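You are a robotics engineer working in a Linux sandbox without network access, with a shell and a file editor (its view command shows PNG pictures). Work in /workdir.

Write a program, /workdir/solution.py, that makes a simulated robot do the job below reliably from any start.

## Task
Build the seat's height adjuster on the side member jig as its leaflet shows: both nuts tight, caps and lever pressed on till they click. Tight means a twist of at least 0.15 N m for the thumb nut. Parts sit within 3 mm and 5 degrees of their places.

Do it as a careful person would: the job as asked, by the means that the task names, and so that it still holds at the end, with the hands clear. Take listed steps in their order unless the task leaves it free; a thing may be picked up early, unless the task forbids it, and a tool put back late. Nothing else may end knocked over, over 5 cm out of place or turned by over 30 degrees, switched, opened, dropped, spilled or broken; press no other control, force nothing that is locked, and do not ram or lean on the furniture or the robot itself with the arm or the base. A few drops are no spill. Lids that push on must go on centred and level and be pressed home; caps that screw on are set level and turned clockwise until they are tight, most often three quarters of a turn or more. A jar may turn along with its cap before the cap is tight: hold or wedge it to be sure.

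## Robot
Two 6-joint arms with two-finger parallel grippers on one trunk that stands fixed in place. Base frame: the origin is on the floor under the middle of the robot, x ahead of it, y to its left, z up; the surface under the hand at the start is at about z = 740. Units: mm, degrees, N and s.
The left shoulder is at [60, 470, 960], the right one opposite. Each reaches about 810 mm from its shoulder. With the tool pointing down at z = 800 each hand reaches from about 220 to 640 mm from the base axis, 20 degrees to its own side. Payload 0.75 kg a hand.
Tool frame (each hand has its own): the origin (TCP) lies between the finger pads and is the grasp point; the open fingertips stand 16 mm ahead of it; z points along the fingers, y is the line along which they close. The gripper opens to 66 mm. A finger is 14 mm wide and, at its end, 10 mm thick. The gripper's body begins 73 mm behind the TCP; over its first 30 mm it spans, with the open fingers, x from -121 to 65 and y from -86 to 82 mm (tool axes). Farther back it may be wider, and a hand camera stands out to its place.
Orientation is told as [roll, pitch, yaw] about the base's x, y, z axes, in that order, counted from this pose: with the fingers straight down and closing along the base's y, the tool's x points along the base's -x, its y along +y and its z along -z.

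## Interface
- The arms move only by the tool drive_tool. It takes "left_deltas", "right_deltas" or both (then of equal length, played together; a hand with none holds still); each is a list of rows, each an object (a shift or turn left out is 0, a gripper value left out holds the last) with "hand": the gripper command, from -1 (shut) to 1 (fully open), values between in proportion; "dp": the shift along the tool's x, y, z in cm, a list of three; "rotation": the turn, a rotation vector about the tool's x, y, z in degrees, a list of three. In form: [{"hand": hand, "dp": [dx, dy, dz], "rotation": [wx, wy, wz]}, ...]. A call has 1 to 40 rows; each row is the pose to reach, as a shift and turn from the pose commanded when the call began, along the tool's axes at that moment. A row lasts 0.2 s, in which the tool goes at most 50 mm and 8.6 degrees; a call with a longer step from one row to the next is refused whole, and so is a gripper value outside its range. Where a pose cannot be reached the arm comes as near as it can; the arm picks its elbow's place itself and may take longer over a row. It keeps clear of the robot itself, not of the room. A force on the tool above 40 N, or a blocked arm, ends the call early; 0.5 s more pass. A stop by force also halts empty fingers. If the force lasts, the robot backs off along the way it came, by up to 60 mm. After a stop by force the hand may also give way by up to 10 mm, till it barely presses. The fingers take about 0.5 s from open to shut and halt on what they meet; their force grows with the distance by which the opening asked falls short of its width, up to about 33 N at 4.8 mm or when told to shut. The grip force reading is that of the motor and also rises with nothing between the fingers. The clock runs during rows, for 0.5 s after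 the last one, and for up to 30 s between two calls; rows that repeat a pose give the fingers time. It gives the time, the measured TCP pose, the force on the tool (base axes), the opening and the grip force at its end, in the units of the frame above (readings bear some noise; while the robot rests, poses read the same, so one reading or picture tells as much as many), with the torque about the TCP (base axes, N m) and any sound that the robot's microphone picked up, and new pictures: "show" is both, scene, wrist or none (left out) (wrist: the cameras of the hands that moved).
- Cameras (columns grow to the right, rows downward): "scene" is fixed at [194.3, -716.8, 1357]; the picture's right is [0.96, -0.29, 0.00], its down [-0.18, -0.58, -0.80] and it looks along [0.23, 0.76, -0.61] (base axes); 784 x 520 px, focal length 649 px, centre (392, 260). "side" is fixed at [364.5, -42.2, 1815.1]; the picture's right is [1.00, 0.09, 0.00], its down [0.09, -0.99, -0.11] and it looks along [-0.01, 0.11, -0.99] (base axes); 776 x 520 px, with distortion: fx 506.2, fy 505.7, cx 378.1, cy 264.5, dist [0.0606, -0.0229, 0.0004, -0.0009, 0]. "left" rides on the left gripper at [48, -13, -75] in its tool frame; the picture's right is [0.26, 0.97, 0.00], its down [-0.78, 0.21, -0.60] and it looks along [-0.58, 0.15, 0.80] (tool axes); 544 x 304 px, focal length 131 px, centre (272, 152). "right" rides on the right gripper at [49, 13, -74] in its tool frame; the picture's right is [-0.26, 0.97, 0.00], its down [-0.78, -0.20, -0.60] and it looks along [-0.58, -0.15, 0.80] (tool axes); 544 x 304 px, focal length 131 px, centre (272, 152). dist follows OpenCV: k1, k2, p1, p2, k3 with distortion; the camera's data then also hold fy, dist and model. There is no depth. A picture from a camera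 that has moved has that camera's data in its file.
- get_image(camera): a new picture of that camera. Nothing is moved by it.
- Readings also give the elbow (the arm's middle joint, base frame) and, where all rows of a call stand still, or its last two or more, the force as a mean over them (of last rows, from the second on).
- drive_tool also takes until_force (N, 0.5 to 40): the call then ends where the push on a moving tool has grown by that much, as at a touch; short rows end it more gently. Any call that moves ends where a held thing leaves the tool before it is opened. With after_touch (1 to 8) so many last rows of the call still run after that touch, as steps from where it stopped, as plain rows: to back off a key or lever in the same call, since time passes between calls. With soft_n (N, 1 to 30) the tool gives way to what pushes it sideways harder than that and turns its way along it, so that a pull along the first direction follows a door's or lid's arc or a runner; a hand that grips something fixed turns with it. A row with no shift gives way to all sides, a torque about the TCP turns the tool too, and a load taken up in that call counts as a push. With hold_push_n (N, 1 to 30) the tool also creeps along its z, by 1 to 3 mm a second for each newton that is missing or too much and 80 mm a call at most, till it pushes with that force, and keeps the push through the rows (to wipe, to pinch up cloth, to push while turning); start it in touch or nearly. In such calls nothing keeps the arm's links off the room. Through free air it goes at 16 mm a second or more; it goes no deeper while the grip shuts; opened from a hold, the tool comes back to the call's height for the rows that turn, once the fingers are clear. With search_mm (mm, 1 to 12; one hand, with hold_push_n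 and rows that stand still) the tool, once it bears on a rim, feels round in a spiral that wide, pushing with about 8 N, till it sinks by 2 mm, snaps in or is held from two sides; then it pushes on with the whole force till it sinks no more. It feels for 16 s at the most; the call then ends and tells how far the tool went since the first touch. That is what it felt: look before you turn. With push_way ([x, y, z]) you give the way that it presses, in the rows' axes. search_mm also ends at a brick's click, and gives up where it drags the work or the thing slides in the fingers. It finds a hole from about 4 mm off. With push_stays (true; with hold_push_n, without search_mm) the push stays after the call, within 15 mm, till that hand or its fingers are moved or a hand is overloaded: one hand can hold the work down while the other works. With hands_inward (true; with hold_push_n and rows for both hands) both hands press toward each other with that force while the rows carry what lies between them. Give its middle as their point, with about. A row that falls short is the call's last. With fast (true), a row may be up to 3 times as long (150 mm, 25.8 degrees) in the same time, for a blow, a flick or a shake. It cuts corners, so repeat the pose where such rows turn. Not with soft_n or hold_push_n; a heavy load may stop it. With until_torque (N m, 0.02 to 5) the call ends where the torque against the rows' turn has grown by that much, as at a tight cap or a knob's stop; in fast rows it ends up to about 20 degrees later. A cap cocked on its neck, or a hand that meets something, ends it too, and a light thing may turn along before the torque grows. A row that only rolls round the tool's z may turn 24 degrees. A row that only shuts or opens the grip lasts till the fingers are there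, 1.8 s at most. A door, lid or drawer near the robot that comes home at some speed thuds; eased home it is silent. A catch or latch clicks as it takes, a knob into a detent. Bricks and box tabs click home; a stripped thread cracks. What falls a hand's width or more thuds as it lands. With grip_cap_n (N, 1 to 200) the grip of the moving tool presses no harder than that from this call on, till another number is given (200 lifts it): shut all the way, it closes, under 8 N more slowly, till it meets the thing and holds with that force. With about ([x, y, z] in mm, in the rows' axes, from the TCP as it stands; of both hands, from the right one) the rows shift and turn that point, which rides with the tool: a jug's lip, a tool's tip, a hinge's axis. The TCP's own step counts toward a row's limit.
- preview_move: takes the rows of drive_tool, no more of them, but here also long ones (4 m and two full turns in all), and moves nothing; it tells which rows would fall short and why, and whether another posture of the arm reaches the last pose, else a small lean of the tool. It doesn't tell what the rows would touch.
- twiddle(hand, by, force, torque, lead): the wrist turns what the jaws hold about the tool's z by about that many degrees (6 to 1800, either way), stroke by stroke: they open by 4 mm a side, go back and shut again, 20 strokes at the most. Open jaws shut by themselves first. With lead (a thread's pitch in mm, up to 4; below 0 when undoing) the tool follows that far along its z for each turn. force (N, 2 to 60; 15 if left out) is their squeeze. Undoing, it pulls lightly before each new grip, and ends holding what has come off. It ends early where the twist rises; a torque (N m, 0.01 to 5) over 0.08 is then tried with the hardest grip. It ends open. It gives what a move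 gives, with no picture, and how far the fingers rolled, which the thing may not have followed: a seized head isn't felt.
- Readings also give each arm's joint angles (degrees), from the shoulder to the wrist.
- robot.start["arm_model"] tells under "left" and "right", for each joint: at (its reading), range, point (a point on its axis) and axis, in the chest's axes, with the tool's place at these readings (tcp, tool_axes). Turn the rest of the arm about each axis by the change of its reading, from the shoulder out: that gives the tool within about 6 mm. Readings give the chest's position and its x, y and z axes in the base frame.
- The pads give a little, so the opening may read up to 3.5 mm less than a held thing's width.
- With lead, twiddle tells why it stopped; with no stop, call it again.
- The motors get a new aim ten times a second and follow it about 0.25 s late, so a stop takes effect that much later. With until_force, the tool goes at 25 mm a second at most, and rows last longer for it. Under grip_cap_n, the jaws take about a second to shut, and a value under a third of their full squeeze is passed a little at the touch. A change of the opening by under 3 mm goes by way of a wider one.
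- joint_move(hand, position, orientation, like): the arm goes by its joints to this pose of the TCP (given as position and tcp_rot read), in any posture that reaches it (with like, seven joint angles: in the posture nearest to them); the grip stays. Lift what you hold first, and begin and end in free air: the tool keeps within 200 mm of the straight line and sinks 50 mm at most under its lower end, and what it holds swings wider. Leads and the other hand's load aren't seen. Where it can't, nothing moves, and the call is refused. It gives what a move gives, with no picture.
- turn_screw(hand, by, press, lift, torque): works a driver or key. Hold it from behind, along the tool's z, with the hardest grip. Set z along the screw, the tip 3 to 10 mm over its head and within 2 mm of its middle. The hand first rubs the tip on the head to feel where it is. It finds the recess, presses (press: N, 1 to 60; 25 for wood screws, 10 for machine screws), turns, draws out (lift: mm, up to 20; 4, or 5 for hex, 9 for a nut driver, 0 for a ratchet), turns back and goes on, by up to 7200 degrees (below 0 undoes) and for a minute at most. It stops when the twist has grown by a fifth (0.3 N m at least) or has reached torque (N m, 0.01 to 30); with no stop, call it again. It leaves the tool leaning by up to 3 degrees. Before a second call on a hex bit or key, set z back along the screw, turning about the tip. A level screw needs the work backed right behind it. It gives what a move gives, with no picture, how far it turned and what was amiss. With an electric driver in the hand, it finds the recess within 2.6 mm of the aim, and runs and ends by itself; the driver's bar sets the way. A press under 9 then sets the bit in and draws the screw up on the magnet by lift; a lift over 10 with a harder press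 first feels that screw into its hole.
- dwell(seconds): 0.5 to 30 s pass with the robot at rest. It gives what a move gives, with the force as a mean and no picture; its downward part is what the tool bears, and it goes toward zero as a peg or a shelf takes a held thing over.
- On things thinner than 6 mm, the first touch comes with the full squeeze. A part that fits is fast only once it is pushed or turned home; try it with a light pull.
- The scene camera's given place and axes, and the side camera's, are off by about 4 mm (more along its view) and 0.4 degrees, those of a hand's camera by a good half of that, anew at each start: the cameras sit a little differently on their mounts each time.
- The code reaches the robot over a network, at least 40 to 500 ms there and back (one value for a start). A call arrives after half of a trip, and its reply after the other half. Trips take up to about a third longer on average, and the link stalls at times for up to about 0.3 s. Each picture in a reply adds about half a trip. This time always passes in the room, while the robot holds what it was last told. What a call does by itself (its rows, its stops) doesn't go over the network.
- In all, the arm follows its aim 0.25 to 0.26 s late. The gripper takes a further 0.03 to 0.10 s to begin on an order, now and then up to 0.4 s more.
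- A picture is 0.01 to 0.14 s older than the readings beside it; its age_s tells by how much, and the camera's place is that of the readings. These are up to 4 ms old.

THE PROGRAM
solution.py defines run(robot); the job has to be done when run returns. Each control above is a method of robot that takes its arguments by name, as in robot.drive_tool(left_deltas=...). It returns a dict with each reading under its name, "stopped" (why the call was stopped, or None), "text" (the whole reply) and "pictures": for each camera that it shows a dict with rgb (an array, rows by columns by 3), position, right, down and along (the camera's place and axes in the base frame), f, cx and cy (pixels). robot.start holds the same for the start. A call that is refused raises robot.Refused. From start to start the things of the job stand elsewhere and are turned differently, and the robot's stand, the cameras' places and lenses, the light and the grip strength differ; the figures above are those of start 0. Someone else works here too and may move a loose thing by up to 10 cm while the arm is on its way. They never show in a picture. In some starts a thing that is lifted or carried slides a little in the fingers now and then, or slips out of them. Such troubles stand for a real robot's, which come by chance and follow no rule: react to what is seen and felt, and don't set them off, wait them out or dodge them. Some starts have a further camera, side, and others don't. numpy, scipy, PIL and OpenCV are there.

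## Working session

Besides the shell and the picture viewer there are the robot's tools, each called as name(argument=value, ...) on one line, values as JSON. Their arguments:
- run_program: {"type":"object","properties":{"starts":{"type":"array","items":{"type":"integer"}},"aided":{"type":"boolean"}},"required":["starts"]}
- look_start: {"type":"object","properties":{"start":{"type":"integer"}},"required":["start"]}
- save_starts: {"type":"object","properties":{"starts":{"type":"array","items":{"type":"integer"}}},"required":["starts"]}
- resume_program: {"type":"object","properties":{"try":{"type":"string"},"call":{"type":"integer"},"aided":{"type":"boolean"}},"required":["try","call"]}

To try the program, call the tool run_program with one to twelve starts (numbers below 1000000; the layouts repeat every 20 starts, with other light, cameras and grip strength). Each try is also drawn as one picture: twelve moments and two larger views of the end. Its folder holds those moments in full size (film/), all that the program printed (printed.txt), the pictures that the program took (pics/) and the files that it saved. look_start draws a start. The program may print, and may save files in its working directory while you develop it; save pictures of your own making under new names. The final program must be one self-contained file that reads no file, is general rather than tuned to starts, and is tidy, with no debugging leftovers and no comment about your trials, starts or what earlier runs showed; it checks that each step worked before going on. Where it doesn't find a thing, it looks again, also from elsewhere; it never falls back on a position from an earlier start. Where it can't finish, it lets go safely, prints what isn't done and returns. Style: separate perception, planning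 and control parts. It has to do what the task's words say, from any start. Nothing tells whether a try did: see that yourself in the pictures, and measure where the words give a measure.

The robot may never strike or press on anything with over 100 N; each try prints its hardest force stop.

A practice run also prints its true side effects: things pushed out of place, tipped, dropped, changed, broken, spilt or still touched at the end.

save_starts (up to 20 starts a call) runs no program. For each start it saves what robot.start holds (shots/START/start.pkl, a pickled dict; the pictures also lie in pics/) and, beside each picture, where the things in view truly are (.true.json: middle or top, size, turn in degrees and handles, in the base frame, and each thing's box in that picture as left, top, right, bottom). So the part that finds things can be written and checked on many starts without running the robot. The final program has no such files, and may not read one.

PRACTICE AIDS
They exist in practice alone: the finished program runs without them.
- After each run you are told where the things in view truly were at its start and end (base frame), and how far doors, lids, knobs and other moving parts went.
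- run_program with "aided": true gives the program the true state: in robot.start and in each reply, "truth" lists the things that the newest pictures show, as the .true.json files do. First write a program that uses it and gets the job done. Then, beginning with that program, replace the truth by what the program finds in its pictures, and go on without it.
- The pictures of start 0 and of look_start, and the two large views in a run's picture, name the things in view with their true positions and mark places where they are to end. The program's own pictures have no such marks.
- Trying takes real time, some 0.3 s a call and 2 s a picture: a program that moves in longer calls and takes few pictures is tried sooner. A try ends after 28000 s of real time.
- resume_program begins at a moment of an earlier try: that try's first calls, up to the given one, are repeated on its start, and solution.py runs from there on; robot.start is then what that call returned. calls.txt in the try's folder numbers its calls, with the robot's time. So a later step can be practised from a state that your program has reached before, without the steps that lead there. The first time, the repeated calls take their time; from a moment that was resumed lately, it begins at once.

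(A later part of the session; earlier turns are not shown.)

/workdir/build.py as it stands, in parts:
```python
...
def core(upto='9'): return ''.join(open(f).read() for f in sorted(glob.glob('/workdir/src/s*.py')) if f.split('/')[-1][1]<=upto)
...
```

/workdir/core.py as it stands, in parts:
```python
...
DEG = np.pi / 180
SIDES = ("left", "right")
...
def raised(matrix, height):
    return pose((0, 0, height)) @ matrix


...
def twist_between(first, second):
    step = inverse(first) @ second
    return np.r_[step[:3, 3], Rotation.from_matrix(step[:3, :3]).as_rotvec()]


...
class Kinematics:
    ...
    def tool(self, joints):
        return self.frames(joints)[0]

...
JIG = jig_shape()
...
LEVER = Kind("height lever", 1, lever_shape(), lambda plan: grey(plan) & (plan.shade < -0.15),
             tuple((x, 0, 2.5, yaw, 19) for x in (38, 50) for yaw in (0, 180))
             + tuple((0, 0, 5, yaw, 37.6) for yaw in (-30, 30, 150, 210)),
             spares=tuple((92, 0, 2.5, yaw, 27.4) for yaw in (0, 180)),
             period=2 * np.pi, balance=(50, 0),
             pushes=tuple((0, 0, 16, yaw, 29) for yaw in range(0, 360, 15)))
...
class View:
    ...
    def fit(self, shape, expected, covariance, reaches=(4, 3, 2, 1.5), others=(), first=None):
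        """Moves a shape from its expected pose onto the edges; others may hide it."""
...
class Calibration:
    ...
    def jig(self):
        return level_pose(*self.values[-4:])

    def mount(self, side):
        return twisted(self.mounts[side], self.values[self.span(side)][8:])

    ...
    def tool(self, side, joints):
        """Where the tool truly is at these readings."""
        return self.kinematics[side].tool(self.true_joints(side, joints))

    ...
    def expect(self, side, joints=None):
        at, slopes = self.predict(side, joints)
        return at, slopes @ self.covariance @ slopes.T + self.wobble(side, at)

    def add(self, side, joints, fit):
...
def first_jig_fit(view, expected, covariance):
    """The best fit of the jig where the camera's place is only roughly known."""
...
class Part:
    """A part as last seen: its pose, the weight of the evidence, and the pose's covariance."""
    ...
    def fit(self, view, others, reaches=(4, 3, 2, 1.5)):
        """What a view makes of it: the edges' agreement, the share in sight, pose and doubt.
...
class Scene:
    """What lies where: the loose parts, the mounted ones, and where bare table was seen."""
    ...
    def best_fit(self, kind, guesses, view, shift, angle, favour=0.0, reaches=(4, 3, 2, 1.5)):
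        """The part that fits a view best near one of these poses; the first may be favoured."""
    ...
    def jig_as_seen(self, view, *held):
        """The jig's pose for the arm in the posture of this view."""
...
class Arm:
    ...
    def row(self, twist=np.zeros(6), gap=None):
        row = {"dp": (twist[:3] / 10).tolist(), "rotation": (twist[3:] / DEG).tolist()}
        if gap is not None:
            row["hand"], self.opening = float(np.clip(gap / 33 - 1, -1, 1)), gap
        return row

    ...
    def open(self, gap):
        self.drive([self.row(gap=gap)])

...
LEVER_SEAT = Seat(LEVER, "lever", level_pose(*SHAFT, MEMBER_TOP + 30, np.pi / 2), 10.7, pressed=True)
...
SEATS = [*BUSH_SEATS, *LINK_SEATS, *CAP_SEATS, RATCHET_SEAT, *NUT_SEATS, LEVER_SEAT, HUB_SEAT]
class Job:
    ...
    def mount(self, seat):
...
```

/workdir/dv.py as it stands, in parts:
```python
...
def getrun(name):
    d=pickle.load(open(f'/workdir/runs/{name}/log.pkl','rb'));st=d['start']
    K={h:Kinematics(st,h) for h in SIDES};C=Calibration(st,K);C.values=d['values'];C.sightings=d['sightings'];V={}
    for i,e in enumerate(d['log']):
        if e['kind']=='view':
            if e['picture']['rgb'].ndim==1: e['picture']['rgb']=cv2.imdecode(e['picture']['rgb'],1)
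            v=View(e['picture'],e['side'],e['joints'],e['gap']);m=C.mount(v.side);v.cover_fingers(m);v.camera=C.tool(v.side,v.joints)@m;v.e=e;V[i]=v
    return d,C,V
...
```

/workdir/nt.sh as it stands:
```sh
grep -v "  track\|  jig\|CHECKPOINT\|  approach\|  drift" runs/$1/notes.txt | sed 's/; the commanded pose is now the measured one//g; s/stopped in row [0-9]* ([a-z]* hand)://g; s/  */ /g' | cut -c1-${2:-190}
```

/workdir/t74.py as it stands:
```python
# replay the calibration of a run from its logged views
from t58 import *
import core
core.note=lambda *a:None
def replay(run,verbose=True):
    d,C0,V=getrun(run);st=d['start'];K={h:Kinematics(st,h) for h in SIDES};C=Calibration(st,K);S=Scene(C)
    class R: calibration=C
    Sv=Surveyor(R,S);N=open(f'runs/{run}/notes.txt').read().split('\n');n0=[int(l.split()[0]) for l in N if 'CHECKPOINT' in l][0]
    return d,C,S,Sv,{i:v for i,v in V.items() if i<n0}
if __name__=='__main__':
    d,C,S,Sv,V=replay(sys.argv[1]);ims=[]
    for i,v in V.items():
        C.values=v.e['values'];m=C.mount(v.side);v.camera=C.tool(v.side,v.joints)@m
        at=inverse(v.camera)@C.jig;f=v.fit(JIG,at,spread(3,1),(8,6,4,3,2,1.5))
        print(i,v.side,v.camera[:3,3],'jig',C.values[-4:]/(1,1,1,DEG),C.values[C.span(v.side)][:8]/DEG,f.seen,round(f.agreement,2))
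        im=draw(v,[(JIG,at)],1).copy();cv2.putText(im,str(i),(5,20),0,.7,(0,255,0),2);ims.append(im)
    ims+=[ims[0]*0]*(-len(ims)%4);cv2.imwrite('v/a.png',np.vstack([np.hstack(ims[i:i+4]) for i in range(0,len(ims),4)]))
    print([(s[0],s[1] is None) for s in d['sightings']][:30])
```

View /workdir/v/a.png

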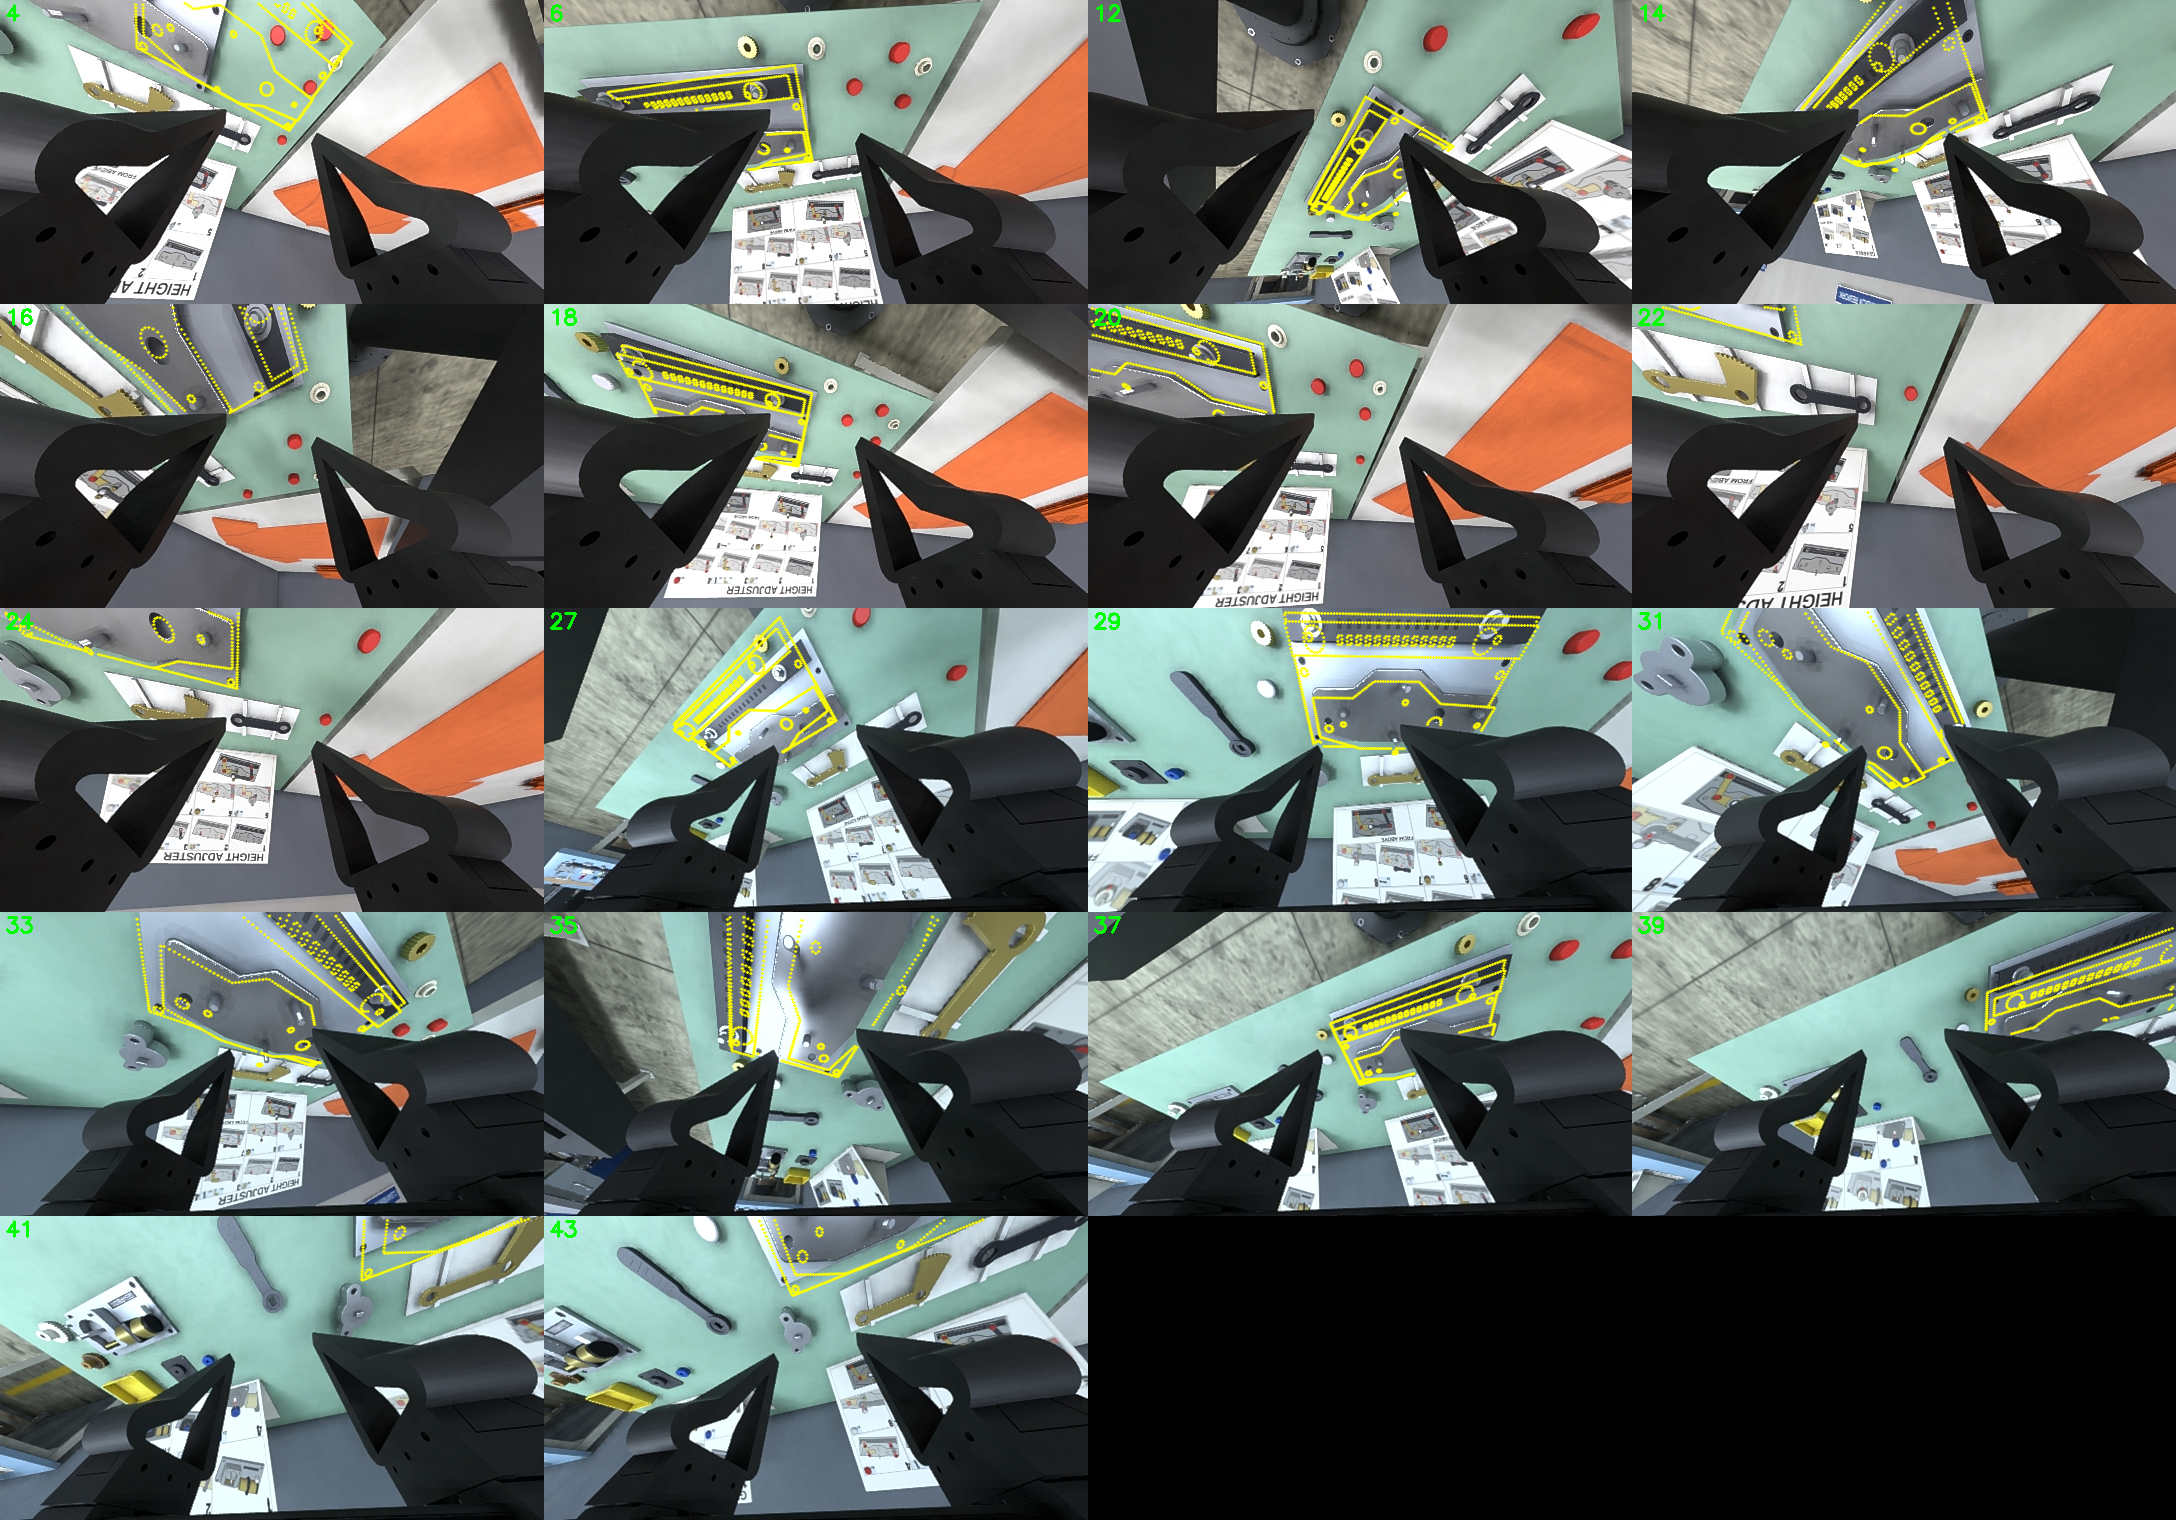

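```bash
cd /workdir && cat > t75.py <<'E'
from t74 import *
import glob,time
for f in sorted(glob.glob(sys.argv[1])):
    run=f.split('/')[1]
    try: d,C,S,Sv,V=replay(run)
    except Exception as e: continue
    if len(V)<18: continue
    out=[]
    for side in SIDES:
        vs=[v for v in V.values() if v.side==side];first=True;row=[]
        for v in vs[:-4]:
            m=C.mount(side);v.camera=C.tool(side,v.joints)@m;ex,cov=C.expect(side,v.joints)
            f=first_jig_fit(v,ex,cov) if first else v.fit(JIG,ex,cov,(8,6,4,3,2,1.5))
            row.append(f'{"*"*first}{f.seen}/{f.agreement:.2f}')
            if f.agreement>.7 and f.seen>100: C.add(side,v.joints,f);first=False
        out.append(' '.join(row))
    print(run[:3],run[9:],'y',int(d['values'][-3]),' | '.join(out),flush=True)
E
(timeout 560 python3 t75.py 'runs/03[4-7]*/log.pkl' > t75a.out &) ; timeout 560 python3 t75.py 'runs/03[89]*/log.pkl' > t75b.out; sleep 100; cat t75a.out t75b.out
```

```text
034 400 y 62 *608/0.95 696/0.94 565/0.98 567/0.96 382/0.96 | *276/0.98 659/0.96 627/0.97 558/0.97 418/0.98
034 401 y 114 *737/0.93 649/0.83 552/0.97 552/0.95 372/0.96 | *405/0.97 658/0.98 790/0.93 544/0.98 317/0.97
034 403 y -39 *561/0.93 661/0.91 672/0.95 562/0.94 388/0.95 | *654/0.97 662/0.93 527/0.97 548/0.97 414/0.97
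034 404 y -191 *221/0.92 545/0.92 703/0.93 544/0.95 232/0.99 | *753/0.93 684/0.85 533/0.91 566/0.94 428/0.97
034 406 y 60 *608/0.92 697/0.89 566/0.95 577/0.93 397/0.88 | *286/0.94 663/0.87 621/0.96 538/0.95 410/0.98
034 407 y 112 *712/0.91 658/0.87 566/0.89 574/0.94 392/0.95 | *317/0.89 664/0.97 791/0.89 560/0.96 338/0.89
034 408 y 53 *662/0.92 703/0.87 557/0.95 577/0.95 395/0.89 | *287/0.92 639/0.89 617/0.97 546/0.93 405/0.97
034 411 y 111 *754/0.95 700/0.93 572/0.97 582/0.95 395/0.93 | *422/0.92 673/0.97 792/0.88 574/0.96 352/0.95
034 413 y 64 *597/0.96 699/0.86 568/0.97 572/0.95 398/0.90 | *344/0.93 673/0.84 623/0.95 568/0.96 425/0.96
034 415 y 9 *628/0.96 683/0.96 558/0.98 566/0.97 396/0.95 | *610/0.75 651/0.79 553/0.86 549/0.89 411/0.84
034 416 y 10 *599/0.94 667/0.87 558/0.95 547/0.95 378/0.90 | *655/0.95 672/0.96 560/0.98 571/0.98 423/0.98
034 419 y -38 *331/0.93 636/0.97 563/0.96 536/0.95 362/0.92 | *572/0.96 683/0.90 529/0.95 558/0.97 427/0.97
036 401 y 114 *729/0.96 649/0.96 554/0.96 548/0.97 371/0.94 | *398/0.96 653/0.99 790/0.93 544/0.96 321/0.98
036 403 y -38 *552/0.94 655/0.91 678/0.95 560/0.95 386/0.94 | *656/0.97 663/0.91 526/0.97 547/0.97 413/0.97
036 406 y 60 *608/0.91 696/0.87 560/0.94 578/0.93 391/0.87 | *286/0.91 664/0.88 619/0.96 539/0.94 409/0.98
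036 410 y -42 *477/0.91 690/0.91 597/0.95 558/0.95 373/0.93 | *586/0.97 659/0.90 534/0.96 549/0.97 416/0.96
036 412 y -144 *247/0.88 700/0.96 761/0.91 562/0.94 326/0.93 | *743/0.91 673/0.82 531/0.90 554/0.92 419/0.92
036 414 y 11 *618/0.97 735/0.93 576/0.97 580/0.94 388/0.93 | *650/0.93 663/0.90 555/0.95 562/0.96 426/0.99
036 415 y 9 *623/0.98 681/0.96 555/0.96 567/0.95 394/0.94 | *609/0.77 645/0.77 551/0.86 548/0.86 414/0.85
036 416 y 10 *600/0.94 676/0.87 558/0.94 548/0.95 377/0.89 | *658/0.95 672/0.95 554/0.97 568/0.98 420/0.98
036 418 y 7 *674/0.87 683/0.82 550/0.93 567/0.93 383/0.88 | *590/0.95 676/0.93 554/0.97 575/0.97 430/0.98
036 419 y -38 *332/0.94 636/0.95 563/0.96 536/0.95 360/0.91 | *575/0.98 685/0.91 525/0.95 555/0.97 427/0.98
037 412 y -144 *247/0.89 700/0.96 760/0.94 560/0.95 321/0.93 | *745/0.91 669/0.81 531/0.90 555/0.91 421/0.92
037 416 y 10 *599/0.94 672/0.87 558/0.95 548/0.96 379/0.90 | *658/0.95 672/0.96 561/0.97 570/0.97 424/0.98
037 418 y 6 *671/0.89 687/0.79 551/0.91 567/0.93 386/0.88 | *594/0.95 669/0.95 553/0.96 572/0.97 429/0.97
037 421 y 114 *761/0.94 677/0.92 556/0.97 580/0.94 391/0.90 | *442/0.87 683/0.91 791/0.83 581/0.92 339/0.90
037 423 y -39 *562/0.92 653/0.88 686/0.93 551/0.93 381/0.86 | *670/0.88 661/0.80 536/0.90 561/0.89 422/0.91
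037 424 y -192 *223/0.92 566/0.88 702/0.91 549/0.97 223/0.99 | *754/0.88 676/0.82 517/0.90 557/0.92 424/0.91
037 426 y 60 *606/0.96 704/0.91 564/0.98 579/0.94 393/0.96 | *299/0.98 674/0.92 615/0.97 561/0.97 422/0.97
037 427 y 112 *737/0.95 702/0.75 575/0.97 598/0.96 406/0.94 | *312/0.86 671/0.92 791/0.87 551/0.90 322/0.80
037 430 y -42 *483/0.91 715/0.90 565/0.95 575/0.93 389/0.93 | *570/0.97 657/0.89 536/0.95 541/0.96 408/0.95
037 434 y 11 *625/0.97 704/0.93 582/0.97 570/0.95 385/0.95 | *617/0.81 656/0.80 549/0.90 540/0.93 407/0.90
037 435 y 9 *623/0.94 679/0.85 572/0.95 568/0.93 393/0.91 | *605/0.92 652/0.90 546/0.95 553/0.97 407/0.97
037 439 y -37 *347/0.91 645/0.68 635/0.50 542/0.27 386/0.94 | *593/0.96 681/0.88 523/0.94 569/0.96 428/0.96
038 416 y 10 *598/0.95 675/0.87 561/0.94 550/0.95 379/0.91 | *660/0.95 669/0.96 556/0.97 570/0.98 426/0.98
038 420 y 61 *606/0.88 681/0.81 560/0.92 558/0.93 381/0.88 | *283/0.94 685/0.92 610/0.97 574/0.97 431/0.97
038 422 y 61 *558/0.90 691/0.83 565/0.95 560/0.94 380/0.88 | *288/0.93 662/0.93 622/0.97 556/0.96 419/0.98
038 423 y -38 *562/0.92 658/0.60 719/0.44 569/0.18 381/0.86 | *674/0.88 656/0.81 531/0.89 554/0.91 419/0.90
038 425 y 59 *641/0.95 710/0.92 557/0.97 577/0.96 389/0.92 | *273/0.93 674/0.90 604/0.96 566/0.96 424/0.97
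038 428 y 54 *657/0.90 712/0.87 561/0.96 581/0.93 392/0.88 | *302/0.89 660/0.83 619/0.92 551/0.94 422/0.96
038 429 y -138 *232/0.91 697/0.94 773/0.95 555/0.96 335/0.91 | *705/0.98 684/0.95 524/0.97 571/0.97 426/0.98
038 431 y 110 *737/0.96 669/0.95 553/0.97 564/0.95 382/0.94 | *391/0.89 675/0.98 789/0.92 566/0.98 341/0.95
038 433 y 64 *583/0.97 683/0.94 575/0.97 557/0.96 389/0.97 | *351/0.97 669/0.91 610/0.96 568/0.98 425/0.97
038 437 y -142 *225/0.92 682/0.98 755/0.89 547/0.94 314/0.94 | *713/0.97 664/0.95 529/0.95 550/0.96 419/0.98
039 500 y 61 *632/0.95 710/0.85 565/0.94 585/0.95 395/0.88 | *269/0.95 661/0.94 620/0.98 559/0.97 416/0.97
039 501 y 114 *754/0.93 681/0.86 559/0.97 569/0.95 386/0.87 | *425/0.90 668/0.95 790/0.86 563/0.93 338/0.90
039 502 y 62 *567/0.97 683/0.97 557/0.97 564/0.96 385/0.96 | *310/0.92 663/0.84 612/0.94 563/0.95 424/0.95
039 503 y -40 *528/0.95 654/0.93 674/0.94 554/0.94 372/0.90 | *667/0.96 660/0.96 532/0.97 553/0.98 420/0.98
039 504 y -192 *274/0.75 563/0.46 711/0.54 528/0.47 229/0.47 | *754/0.97 727/0.24 520/0.35 570/0.35 414/0.36
039 505 y 59 *625/0.97 684/0.90 557/0.97 560/0.94 376/0.94 | *265/0.92 661/0.89 620/0.97 561/0.96 423/0.96
039 506 y 60 *588/0.95 692/0.91 564/0.97 564/0.95 388/0.94 | *299/0.96 644/0.95 598/0.97 557/0.97 419/0.97
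039 507 y 111 *718/0.92 673/0.83 555/0.93 573/0.94 389/0.90 | *321/0.92 668/0.97 789/0.88 566/0.96 343/0.96
039 508 y 54 *643/0.96 697/0.91 555/0.97 575/0.93 388/0.93 | *306/0.92 658/0.86 616/0.95 565/0.95 422/0.96
039 509 y -138 *232/0.84 696/0.91 770/0.92 554/0.94 337/0.90 | *697/0.97 680/0.95 525/0.96 575/0.97 426/0.95
039 510 y -41 *494/0.93 718/0.92 605/0.95 594/0.95 397/0.95 | *589/0.96 680/0.84 539/0.94 557/0.95 422/0.94
039 511 y 111 *739/0.95 673/0.93 563/0.97 572/0.95 391/0.92 | *372/0.88 671/0.95 792/0.87 554/0.94 328/0.86
```

```bash
cd /workdir && sh nt.sh 039_start507 | grep -n -A32 "ratchet unit.*cost" | head -70 | cut -c1-200; cat t47.py
```

```text
77:262 ratchet unit left cost 18.99 tilt 40.0 True [610.07 12.03 739.87] w 53.0 False 
78-286 route [614. 9. 53.] [548. 26. 70.] [505. 59. 107.] [450. 135. 107.] [447. 140. 103.]
79-287 TROUBLE the left arm was stopped: the force on the tool passed its limit at 40 N (the readings are from after the stop) 530.3
80-287 route [605. 16. 54.] [533. -46. 66.] [516. -61. 66.] [ 465. -104. 54.] [ 462. -107. 57.]
81-288 TROUBLE the left arm was stopped: the force on the tool passed its limit at 40 N (the readings are from after the stop) 533.9
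82-301 located ratchet unit 5 0.86 [553.28 -13.45 738.45] [1.73 1.12]
83:301 ratchet unit left cost 9.12 tilt 30.0 False [553.28 -13.45 738.45] w 53.0 False 
84-317 route [556. -15. 61.] [548. -7. 66.] [518. 24. 89.] [484. 60. 107.] [451. 93. 107.]
85-318 TROUBLE the left arm was stopped: the force on the tool passed its limit at 40 N (the readings are from after the stop) 622.8
86-318 route [548. -4. 64.] [515. 57. 98.] [510. 67. 106.] [466. 142. 107.]
87:326 ratchet unit left cost 2.29 tilt 0.0 False [461.62 142.52 766. ] w 53.0 False 
88-334 route [461. 144. 104.] [447. 95. 103.]
89-336 miss [-1.03 1.79 45.72 0.18 0.35 -0.09] held [-0.34 0.04 33.08]
90-342 entry [ 0.39 -0.06 44.41]
91-343 in [-0.38 0.38 33.81] [ 0.7 -2.3 -0.1]
92-344 down [-0.27 -0.13 -0.03] [ 4.3 -4.7 7.6] False
93-347 SEATED ratchet unit False 0.88 [-0.3 0.37 -0.17] [-0.3 0.25 -0.02] 0.39 667.9
94-347 nut on the far stud left cost 5.07 tilt 12.0 False [354.81 -75.22 739.98] w 21.5 False 
95-349 postures 1.13 0.27 0.68
96-351 postures 1.09 0.39
97-357 route [355. -78. 27.] [371. -56. 41.] [390. -30. 50.] [421. 13. 66.] [461. 71. 83.] [485. 106. 86.]
98-360 miss [-0.36 1.11 15.44 0.34 0.06 -0. ] held [ 1.84 -0.07 20.45]
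99-362 entry [-0.32 -0.15 12.37]
100-363 in [-0.29 -0.2 7.68] [ 4. -3.9 7.1]
101-363 down [-0.29 -0.2 7.68] [ 4. -3.9 7.1] False
102-363 span 519.03 level -11.35 slant 11.64 left 2044.8
103-367 return 150.0 [-0.2 -0.63 9.57] [ 2.4 -1.7 -2.8]
104-369 twists [0.03] [ 1.6 -1.4 -0.6]
105-372 return 150.0 [ 1.33 -2.32 11.11] [-8.7 7.4 0.5]
106-374 twists [0.04] [-4.4 2.8 2.6]
107-377 return 150.0 [ 1.5 -1.87 9.89] [-3.6 3. 0.7]
108-379 twists [0.03] [ 0.7 -0.5 0.9]
109-382 return 150.0 [ 1.35 -1.37 7.53] [ 5. -4.9 1.9]
110-384 twists [-0.03] [-2.9 1.8 1.6]
111-387 return 150.0 [ 2.05 -1.42 8.13] [-3.4 3.5 -1.3]
112-389 twists [-0.04] [ 1.8 -1.2 1.5]
113-392 return 150.0 [ 1.38 -2. 8.09] [-0.2 0.5 1.1]
114-394 twists [0.06] [-1.5 -0.2 2. ]
115-397 return 47.88 [ 0.49 -2.24 8.91] [-0.4 1.1 0.9]
116-399 twists [0.09] [ 0.4 -1.8 4.9]
117-402 return 30.0 [ 0.67 -0.71 7.59] [ 1.3 -0.5 2.4]
118-407 twists [0.06 0.1 0.04 0.08] [-3.1 2.6 0.8]
119-410 return 30.0 [ 0.12 -0.45 7.38] [-4.6 4.7 0.6]
from dv import *
d,C,V=getrun(sys.argv[1]);L=d['log'];print('jig',C.jig[:3,3])
for i in range(int(sys.argv[2]),int(sys.argv[3])):
    e=L[i]
    if e['kind']!='call':continue
    r=e['reply'];side=e['args'].get('hand') or ('left' if 'left_deltas' in e['args'] else 'right');K=C.kinematics[side];q=K.joints(read_pose(r,side));T=C.tool(side,q)
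    print(i,e['control'],side,len(e['args'].get(side+'_deltas',[])),'pinch',carry(T,PINCH).round(),'z',T[:3,2],'x',T[:3,0],'q',(q/DEG).round(),'F',r[side+'_wrist_force'],r[side+'_ft_torque'],'gap',r[side+'_finger_gap'],r['stopped'] and r['stopped'][:60],r.get('heard'))
```

```bash
cd /workdir && python3 t47.py 039_start507 280 292 | cut -c1-260;  python3 t47.py 039_start507 314 323 | cut -c1-260; grep -h "force on the tool" runs/03[4-9]*/printed.txt | cut -c1-70 | sort | uniq -c
```

```text
jig [418.29 111.89 739.91]
280 drive_tool left 1 pinch [613.   9. 759.] z [ 0.47 -0.43 -0.77] x [-0.56  0.52 -0.64] q [-38.  77.  32.  -7.  30.   8.] F [-5.6, 4.7, 4.5] [0.19, 0.39, -0.1] gap 53.0 None None
281 dwell right 0 pinch [ 348. -480.  936.] z [ 0.01  0.   -1.  ] x [-1.    0.   -0.01] q [ -2.   2. 110.   1.  67.  -6.] F [0.1, 1.0, -0.4] [0.0, -0.02, 0.01] gap 65.9 None None
282 dwell right 0 pinch [ 348. -480.  936.] z [ 0.01  0.   -1.  ] x [-1.    0.   -0.01] q [ -2.   2. 110.   1.  67.  -6.] F [0.6, 0.4, 1.3] [0.0, 0.02, 0.0] gap 65.9 None None
283 dwell right 0 pinch [ 348. -480.  936.] z [ 0.01  0.   -1.  ] x [-1.    0.   -0.01] q [ -2.   2. 110.   1.  67.  -6.] F [-0.2, 0.1, 1.3] [-0.02, 0.02, 0.03] gap 65.9 None None
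284 dwell right 0 pinch [ 348. -480.  936.] z [ 0.01  0.   -1.  ] x [-1.    0.   -0.01] q [ -2.   2. 110.   1.  67.  -6.] F [0.1, -0.4, 0.2] [0.02, -0.01, 0.0] gap 65.9 None None
286 drive_tool left 35 pinch [605.  16. 761.] z [ 0.44 -0.41 -0.8 ] x [-0.57  0.55 -0.6 ] q [-38.  76.  34.  -7.  33.  10.] F [-5.6, 5.9, -0.4] [0.08, 0.15, -0.06] gap 53.0 stopped in row 7 (left hand): the force on the tool passed i None
287 drive_tool left 19 pinch [552. -15. 761.] z [ 0.42 -0.38 -0.82] x [-0.6   0.56 -0.57] q [-44.  72.  41.   0.  32.  -2.] F [-12.9, 12.9, -0.5] [-0.16, -0.19, 0.01] gap 53.0 stopped in row 9 (left hand): the force on the tool passed i None
288 drive_tool left 1 pinch [554. -16. 764.] z [ 0.42 -0.39 -0.82] x [-0.6   0.56 -0.57] q [-44.  72.  40.  -0.  32.  -2.] F [-11.4, 10.4, 2.2] [-0.21, -0.11, 0.0] gap 61.9 None None
289 drive_tool left 9 pinch [553. -15. 824.] z [ 0.42 -0.38 -0.82] x [-0.6   0.57 -0.57] q [-44.  66.  39.  -1.  39.  -1.] F [-1.6, 1.2, -5.9] [-0.14, -0.22, -0.01] gap 61.9 None None
290 joint_move left 0 pinch [553. -15. 831.] z [ 0.42 -0.38 -0.82] x [-0.6   0.57 -0.57] q [-44.  66.  39.  -1.  40.  -1.] F [-1.5, 2.2, -5.2] [-0.21, -0.13, 0.02] gap 61.9 None None
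291 drive_tool left 18 pinch [490.  66. 851.] z [-0.  0. -1.] x [-1.  0.  0.] q [-42.  72.  15.  -3.  92. -41.] F [-15.6, 14.7, -1.9] [-0.11, -0.19, -0.01] gap 66.1 None None
jig [418.29 111.89 739.91]
314 dwell right 0 pinch [ 348. -480.  936.] z [ 0.01  0.   -1.  ] x [-1.    0.   -0.01] q [ -2.   2. 110.   1.  67.  -6.] F [-0.2, -0.3, -0.5] [0.02, 0.03, 0.0] gap 65.9 None None
315 dwell right 0 pinch [ 348. -480.  936.] z [ 0.01  0.   -1.  ] x [-1.    0.   -0.01] q [ -2.   2. 110.   1.  67.  -6.] F [-0.1, -0.9, 0.7] [-0.04, -0.01, -0.01] gap 65.9 None None
317 drive_tool left 18 pinch [548.  -4. 768.] z [ 0.4  -0.22 -0.89] x [-0.76  0.46 -0.46] q [-46.  75.  29.   8.  49. -20.] F [-15.7, 16.8, -0.3] [-0.17, -0.19, -0.07] gap 53.2 stopped in row 6 (left hand): the force on the tool passed i None
318 drive_tool left 21 pinch [465. 143. 789.] z [ 0.5   0.01 -0.87] x [-0.87  0.01 -0.5 ] q [-47.  45.  86.  38.  34. -76.] F [2.2, -2.3, 1.4] [0.17, 0.11, 0.13] gap 53.2 None None
319 joint_move left 0 pinch [464. 144. 787.] z [ 0.49  0.01 -0.87] x [-0.87  0.01 -0.49] q [-47.  45.  86.  38.  34. -76.] F [4.6, -4.0, -1.9] [0.04, 0.0, 0.04] gap 53.2 None None
320 dwell right 0 pinch [ 348. -480.  936.] z [ 0.01  0.   -1.  ] x [-1.    0.   -0.01] q [ -2.   2. 110.   1.  67.  -6.] F [-0.9, -0.1, -0.7] [-0.01, -0.03, 0.02] gap 65.9 None None
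322 drive_tool left 3 pinch [465. 143. 787.] z [ 0.54  0.01 -0.84] x [-0.84  0.01 -0.54] q [-48.  45.  87.  44.  33. -83.] F [7.3, -6.7, -6.0] [0.17, 0.1, 0.16] gap 53.2 None None
      1 nut on the far stud: the right arm was stopped: stopped in row 5 (righ
      1 ratchet unit: the left arm was stopped: stopped in row 5 (left hand): 
      1 ratchet unit: the left arm was stopped: stopped in row 6 (left hand): 
      2 ratchet unit: the left arm was stopped: stopped in row 7 (left hand): 
      1 ratchet unit: the left arm was stopped: stopped in row 8 (left hand): 
      1 ratchet unit: the left arm was stopped: stopped in row 9 (left hand): 
      1 ratchet unit: the right arm was stopped: stopped in row 10 (right hand
      1 ratchet unit: the right arm was stopped: stopped in row 11 (right hand
      2 ratchet unit: the right arm was stopped: stopped in row 7 (right hand)
      4 toothed link: the left arm was stopped: stopped (left hand): the force
      3 toothed link: the left arm was stopped: stopped in row 6 (left hand): 
```

```bash
cd /workdir && for s in 511 507 501; do sh nt.sh 039_start$s | grep -A22 " lever .*cost" | grep -v "route\|review" | cut -c1-150 | sed '/hub cap.*cost/,$d'; echo; done; grep -h "SEATED lever" runs/03[4-79]*/notes.txt | awk '{print $(NF-1)}' | sort -n | tr '\n' ' '
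```

```text
508 lever right cost 15.04 tilt 16.0 True [ 555.32 -106.58 739.93] w 19.0 False 
541 lever left cost 7.25 tilt 30.0 False [ 339.68 -134.17 740. ] w 19.0 False 
570 miss [ 2.25 1.84 16.71 0.44 -0.2 0.03] held [-39.54 -0.13 44.17]
572 entry [ 0.04 -0.42 12.72]
574 in [0.82 0.17 6.25] [ 1. 4.2 12.8]
576 down [1.23 0.15 6.29] [-8.2 10.8 21. ] False
582 SLID? 0.76 0.55 0.78 [-0.97 0.12 4.71 0.08 5.78 -0.05]
582 miss [-2.08 0.59 20.84 -0.66 6.23 -1.41] held [-42.73 -0.25 40.57]
584 entry [ 0.31 0.27 11.79]
586 in [ 3.24 -1.55 7.1 ] [1.7 0.5 9.7]
592 SLID? 0.78 0.58 0.76 [ 3.08 0.23 6.14 -0.09 7.05 -0.14]
592 miss [ 1.16 -4.32 24.59 -1.12 7.01 -0.55] held [-42.45 -0.46 33.71]
600 entry [-0.35 0.58 13.02]
602 in [ 1.22 -0.8 3.35] [1.5 0.8 8.5]
603 down [ 1.48 -1.18 -0.76] [ 2.4 -0.8 13.6] False
604 push 10 [ 1.45 45.09 1.5 ] [ 4.1 -1.3 13.3] False
605 push 15 [ 1.67 44.94 1.4 ] [-0.6 1.8 18.4] False
613 SEATED lever False 0.57 [-0.91 -1.13 -0.32] 2.13 1110.9
622 push 12 [-0.71 -1.6 15.39] [-0.5 -0.2 18.7] True
626 SEATED lever True 0.83 [0.07 0.06 0.35] 2.47 1128.7
628 SEATED lever True 0.7 [-0.63 0.25 0.96] 1.23 1131.4

541 lever right cost 17.94 tilt 30.0 True [ 619.41 -138.26 739.77] w 37.6 False 
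562 lever left cost 0.83 tilt 0.0 False [352.42 94.57 766. ] w 19.0 False 
574 miss [ 0.02 -0.39 16.33 0.59 -0.69 0.16] held [-37.79 -0.04 19.59]
576 entry [-0.34 0.35 12.28]
577 in [-0.13 -0.51 5.71] [ 0.2 -1.7 3.1]
578 down [-0.29 -0.87 0.73] [ 2. -2.1 8.1] False
579 push 10 [ 0.14 37.81 1.4 ] [ 1.7 -0.8 13.8] False
580 push 15 [ 0.76 37.57 1.29] [-0.4 0.4 16.6] False
584 SEATED lever False 0.79 [ 0.59 -0.94 1.3 ] 3.31 1068.8
589 push 12 [ 2.28 -2.68 16.83] [-2.4 1.4 17.6] True
593 SEATED lever True 0.77 [0.2 0.4 0.64] 1.93 1081.2
595 SEATED lever True 0.79 [-0.41 -0.13 0.24] 2.08 1083.9

597 lever right cost 10.58 tilt 12.0 True [ 399.3 -178.31 739.85] w 37.6 False 
629 lever left cost 1.11 tilt 8.0 False [355.71 99.58 766. ] w 19.0 False 
640 miss [ 1.51 -1.14 18.44 -0.4 -0.77 0.36] held [-37.62 0.03 14.5 ]
642 entry [-0.07 -0.12 13.65]
643 in [ 0.14 -1.28 5.11] [ 3.1 -3.7 3.2]
644 down [-0. -1.47 0.9 ] [-3.5 2. 9.2] False
645 push 10 [-0.04 37.15 1.82] [-5. 4.2 12.7] False
646 push 15 [ 0.41 36.94 1.59] [-3.8 1.1 18.9] False
650 SEATED lever False 0.8 [-0.14 -1.58 1.97] 3.6 995.0
657 push 12 [-0.38 -0.36 16.24] [-4.5 2.8 12.2] True
661 SEATED lever True 0.78 [-0.07 -0.59 0.32] 2.24 1008.0
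663 SEATED lever True 0.8 [-0.34 -0.54 0.63] 1.51 1010.2

0.12 0.25 0.3 0.51 0.6 0.63 0.66 0.66 0.78 0.83 0.92 0.98 0.99 1.04 1.06 1.16 1.2 1.22 1.23 1.24 1.24 1.27 1.49 1.51 1.51 1.59 1.67 1.7 1.78 1.79 1.79 1.8 1.93 1.94 2.08 2.1 2.13 2.16 2.24 2.33 2.46 2.47 2.53 2.69 2.94 2.97 3.05 3.21 3.31 3.37 3.6 5.24 
```

```bash
cd /workdir && cat > t76.py <<'E'
# lever yaw at each look on its seat
from t58 import *
import core,glob
core.note=lambda *a:None
for f in sorted(glob.glob('runs/03[679]*/notes.txt')):
    run=f.split('/')[1];N=open(f).read().split('\n');ls=[l for l in N if 'SEATED lever' in l]
    if not ls: continue
    d,C,V=getrun(run);S=Scene(C);S.mounted=[Part(s.kind,C.jig@s.pose) for s in SEATS[:11]];out=[]
    i0=int(ls[0].split()[0]);w=[l for l in N if ' lever ' in l and ' cost ' in l][-1].split()
    for l in ls:
        i=max(j for j in V if j<int(l.split()[0]));v=V[i];place=S.jig_as_seen(v)@LEVER_SEAT.pose
        p=S.best_fit(LEVER,[place,raised(place,2)],v,(1,1,2),2);t=twist_between(place,p.pose)
        out.append(f'{l.split()[3][0]} yaw {t[5]/DEG:5.1f} mid {np.linalg.norm((p.middle-Part(LEVER,place).middle)[:2]):.1f} a{p.agreement:.2f}')
    print(run[:3],run[9:],'tilt',w[6],'w',w[-2],' | '.join(out))
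E
timeout 500 python3 t76.py
```

```text
037 412 tilt 0.0 w 19.0 F yaw   0.3 mid 0.8 a0.75
037 418 tilt 24.0 w 19.0 F yaw   0.0 mid 0.7 a0.82
037 421 tilt 12.0 w 19.0 F yaw  -0.1 mid 0.7 a0.75
037 424 tilt 0.0 w 19.0 T yaw  -3.4 mid 3.3 a0.22 | T yaw  -0.0 mid 1.8 a0.17 | F yaw  -1.1 mid 1.8 a0.63 | T yaw  -0.8 mid 1.6 a0.74 | T yaw  -1.0 mid 1.2 a0.84
037 426 tilt 8.0 w 19.0 F yaw  -0.3 mid 1.1 a0.86 | T yaw  -1.0 mid 1.6 a0.85 | T yaw  -0.8 mid 1.1 a0.84
037 427 tilt 0.0 w 19.0 F yaw  -0.2 mid 1.5 a0.81 | T yaw  -0.7 mid 1.9 a0.85 | T yaw  -0.5 mid 1.4 a0.83
037 430 tilt 12.0 w 19.0 F yaw  -0.3 mid 1.2 a0.83
037 434 tilt 24.0 w 19.0 F yaw   0.2 mid 0.4 a0.69
037 435 tilt 24.0 w 19.0 F yaw  -0.1 mid 0.9 a0.81
037 439 tilt 8.0 w 19.0 F yaw   0.2 mid 0.3 a0.74
039 500 tilt 24.0 w 19.0 F yaw   0.1 mid 0.6 a0.83
039 501 tilt 8.0 w 19.0 F yaw  -0.7 mid 1.7 a0.81 | T yaw  -1.6 mid 1.6 a0.78 | T yaw  -1.3 mid 1.0 a0.80
039 502 tilt 30.0 w 19.0 F yaw   0.2 mid 0.7 a0.71
039 503 tilt 18.0 w 19.0 F yaw   0.3 mid 1.2 a0.86 | T yaw  -0.3 mid 0.9 a0.90 | T yaw   0.0 mid 0.8 a0.97
039 505 tilt 24.0 w 19.0 F yaw  -0.0 mid 0.5 a0.77
039 506 tilt 8.0 w 19.0 F yaw   0.1 mid 0.5 a0.83
039 507 tilt 0.0 w 19.0 F yaw   1.8 mid 1.2 a0.80 | T yaw   1.2 mid 1.0 a0.78 | T yaw   0.6 mid 1.1 a0.79
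039 508 tilt 24.0 w 19.0 F yaw   0.3 mid 0.4 a0.76
039 509 tilt 0.0 w 19.0 F yaw   0.1 mid 1.4 a0.82
039 510 tilt 12.0 w 19.0 F yaw  -0.3 mid 0.6 a0.80
039 511 tilt 30.0 w 19.0 F yaw  -1.3 mid 1.3 a0.56 | T yaw   2.3 mid 2.0 a0.84 | T yaw   1.1 mid 1.2 a0.65
```

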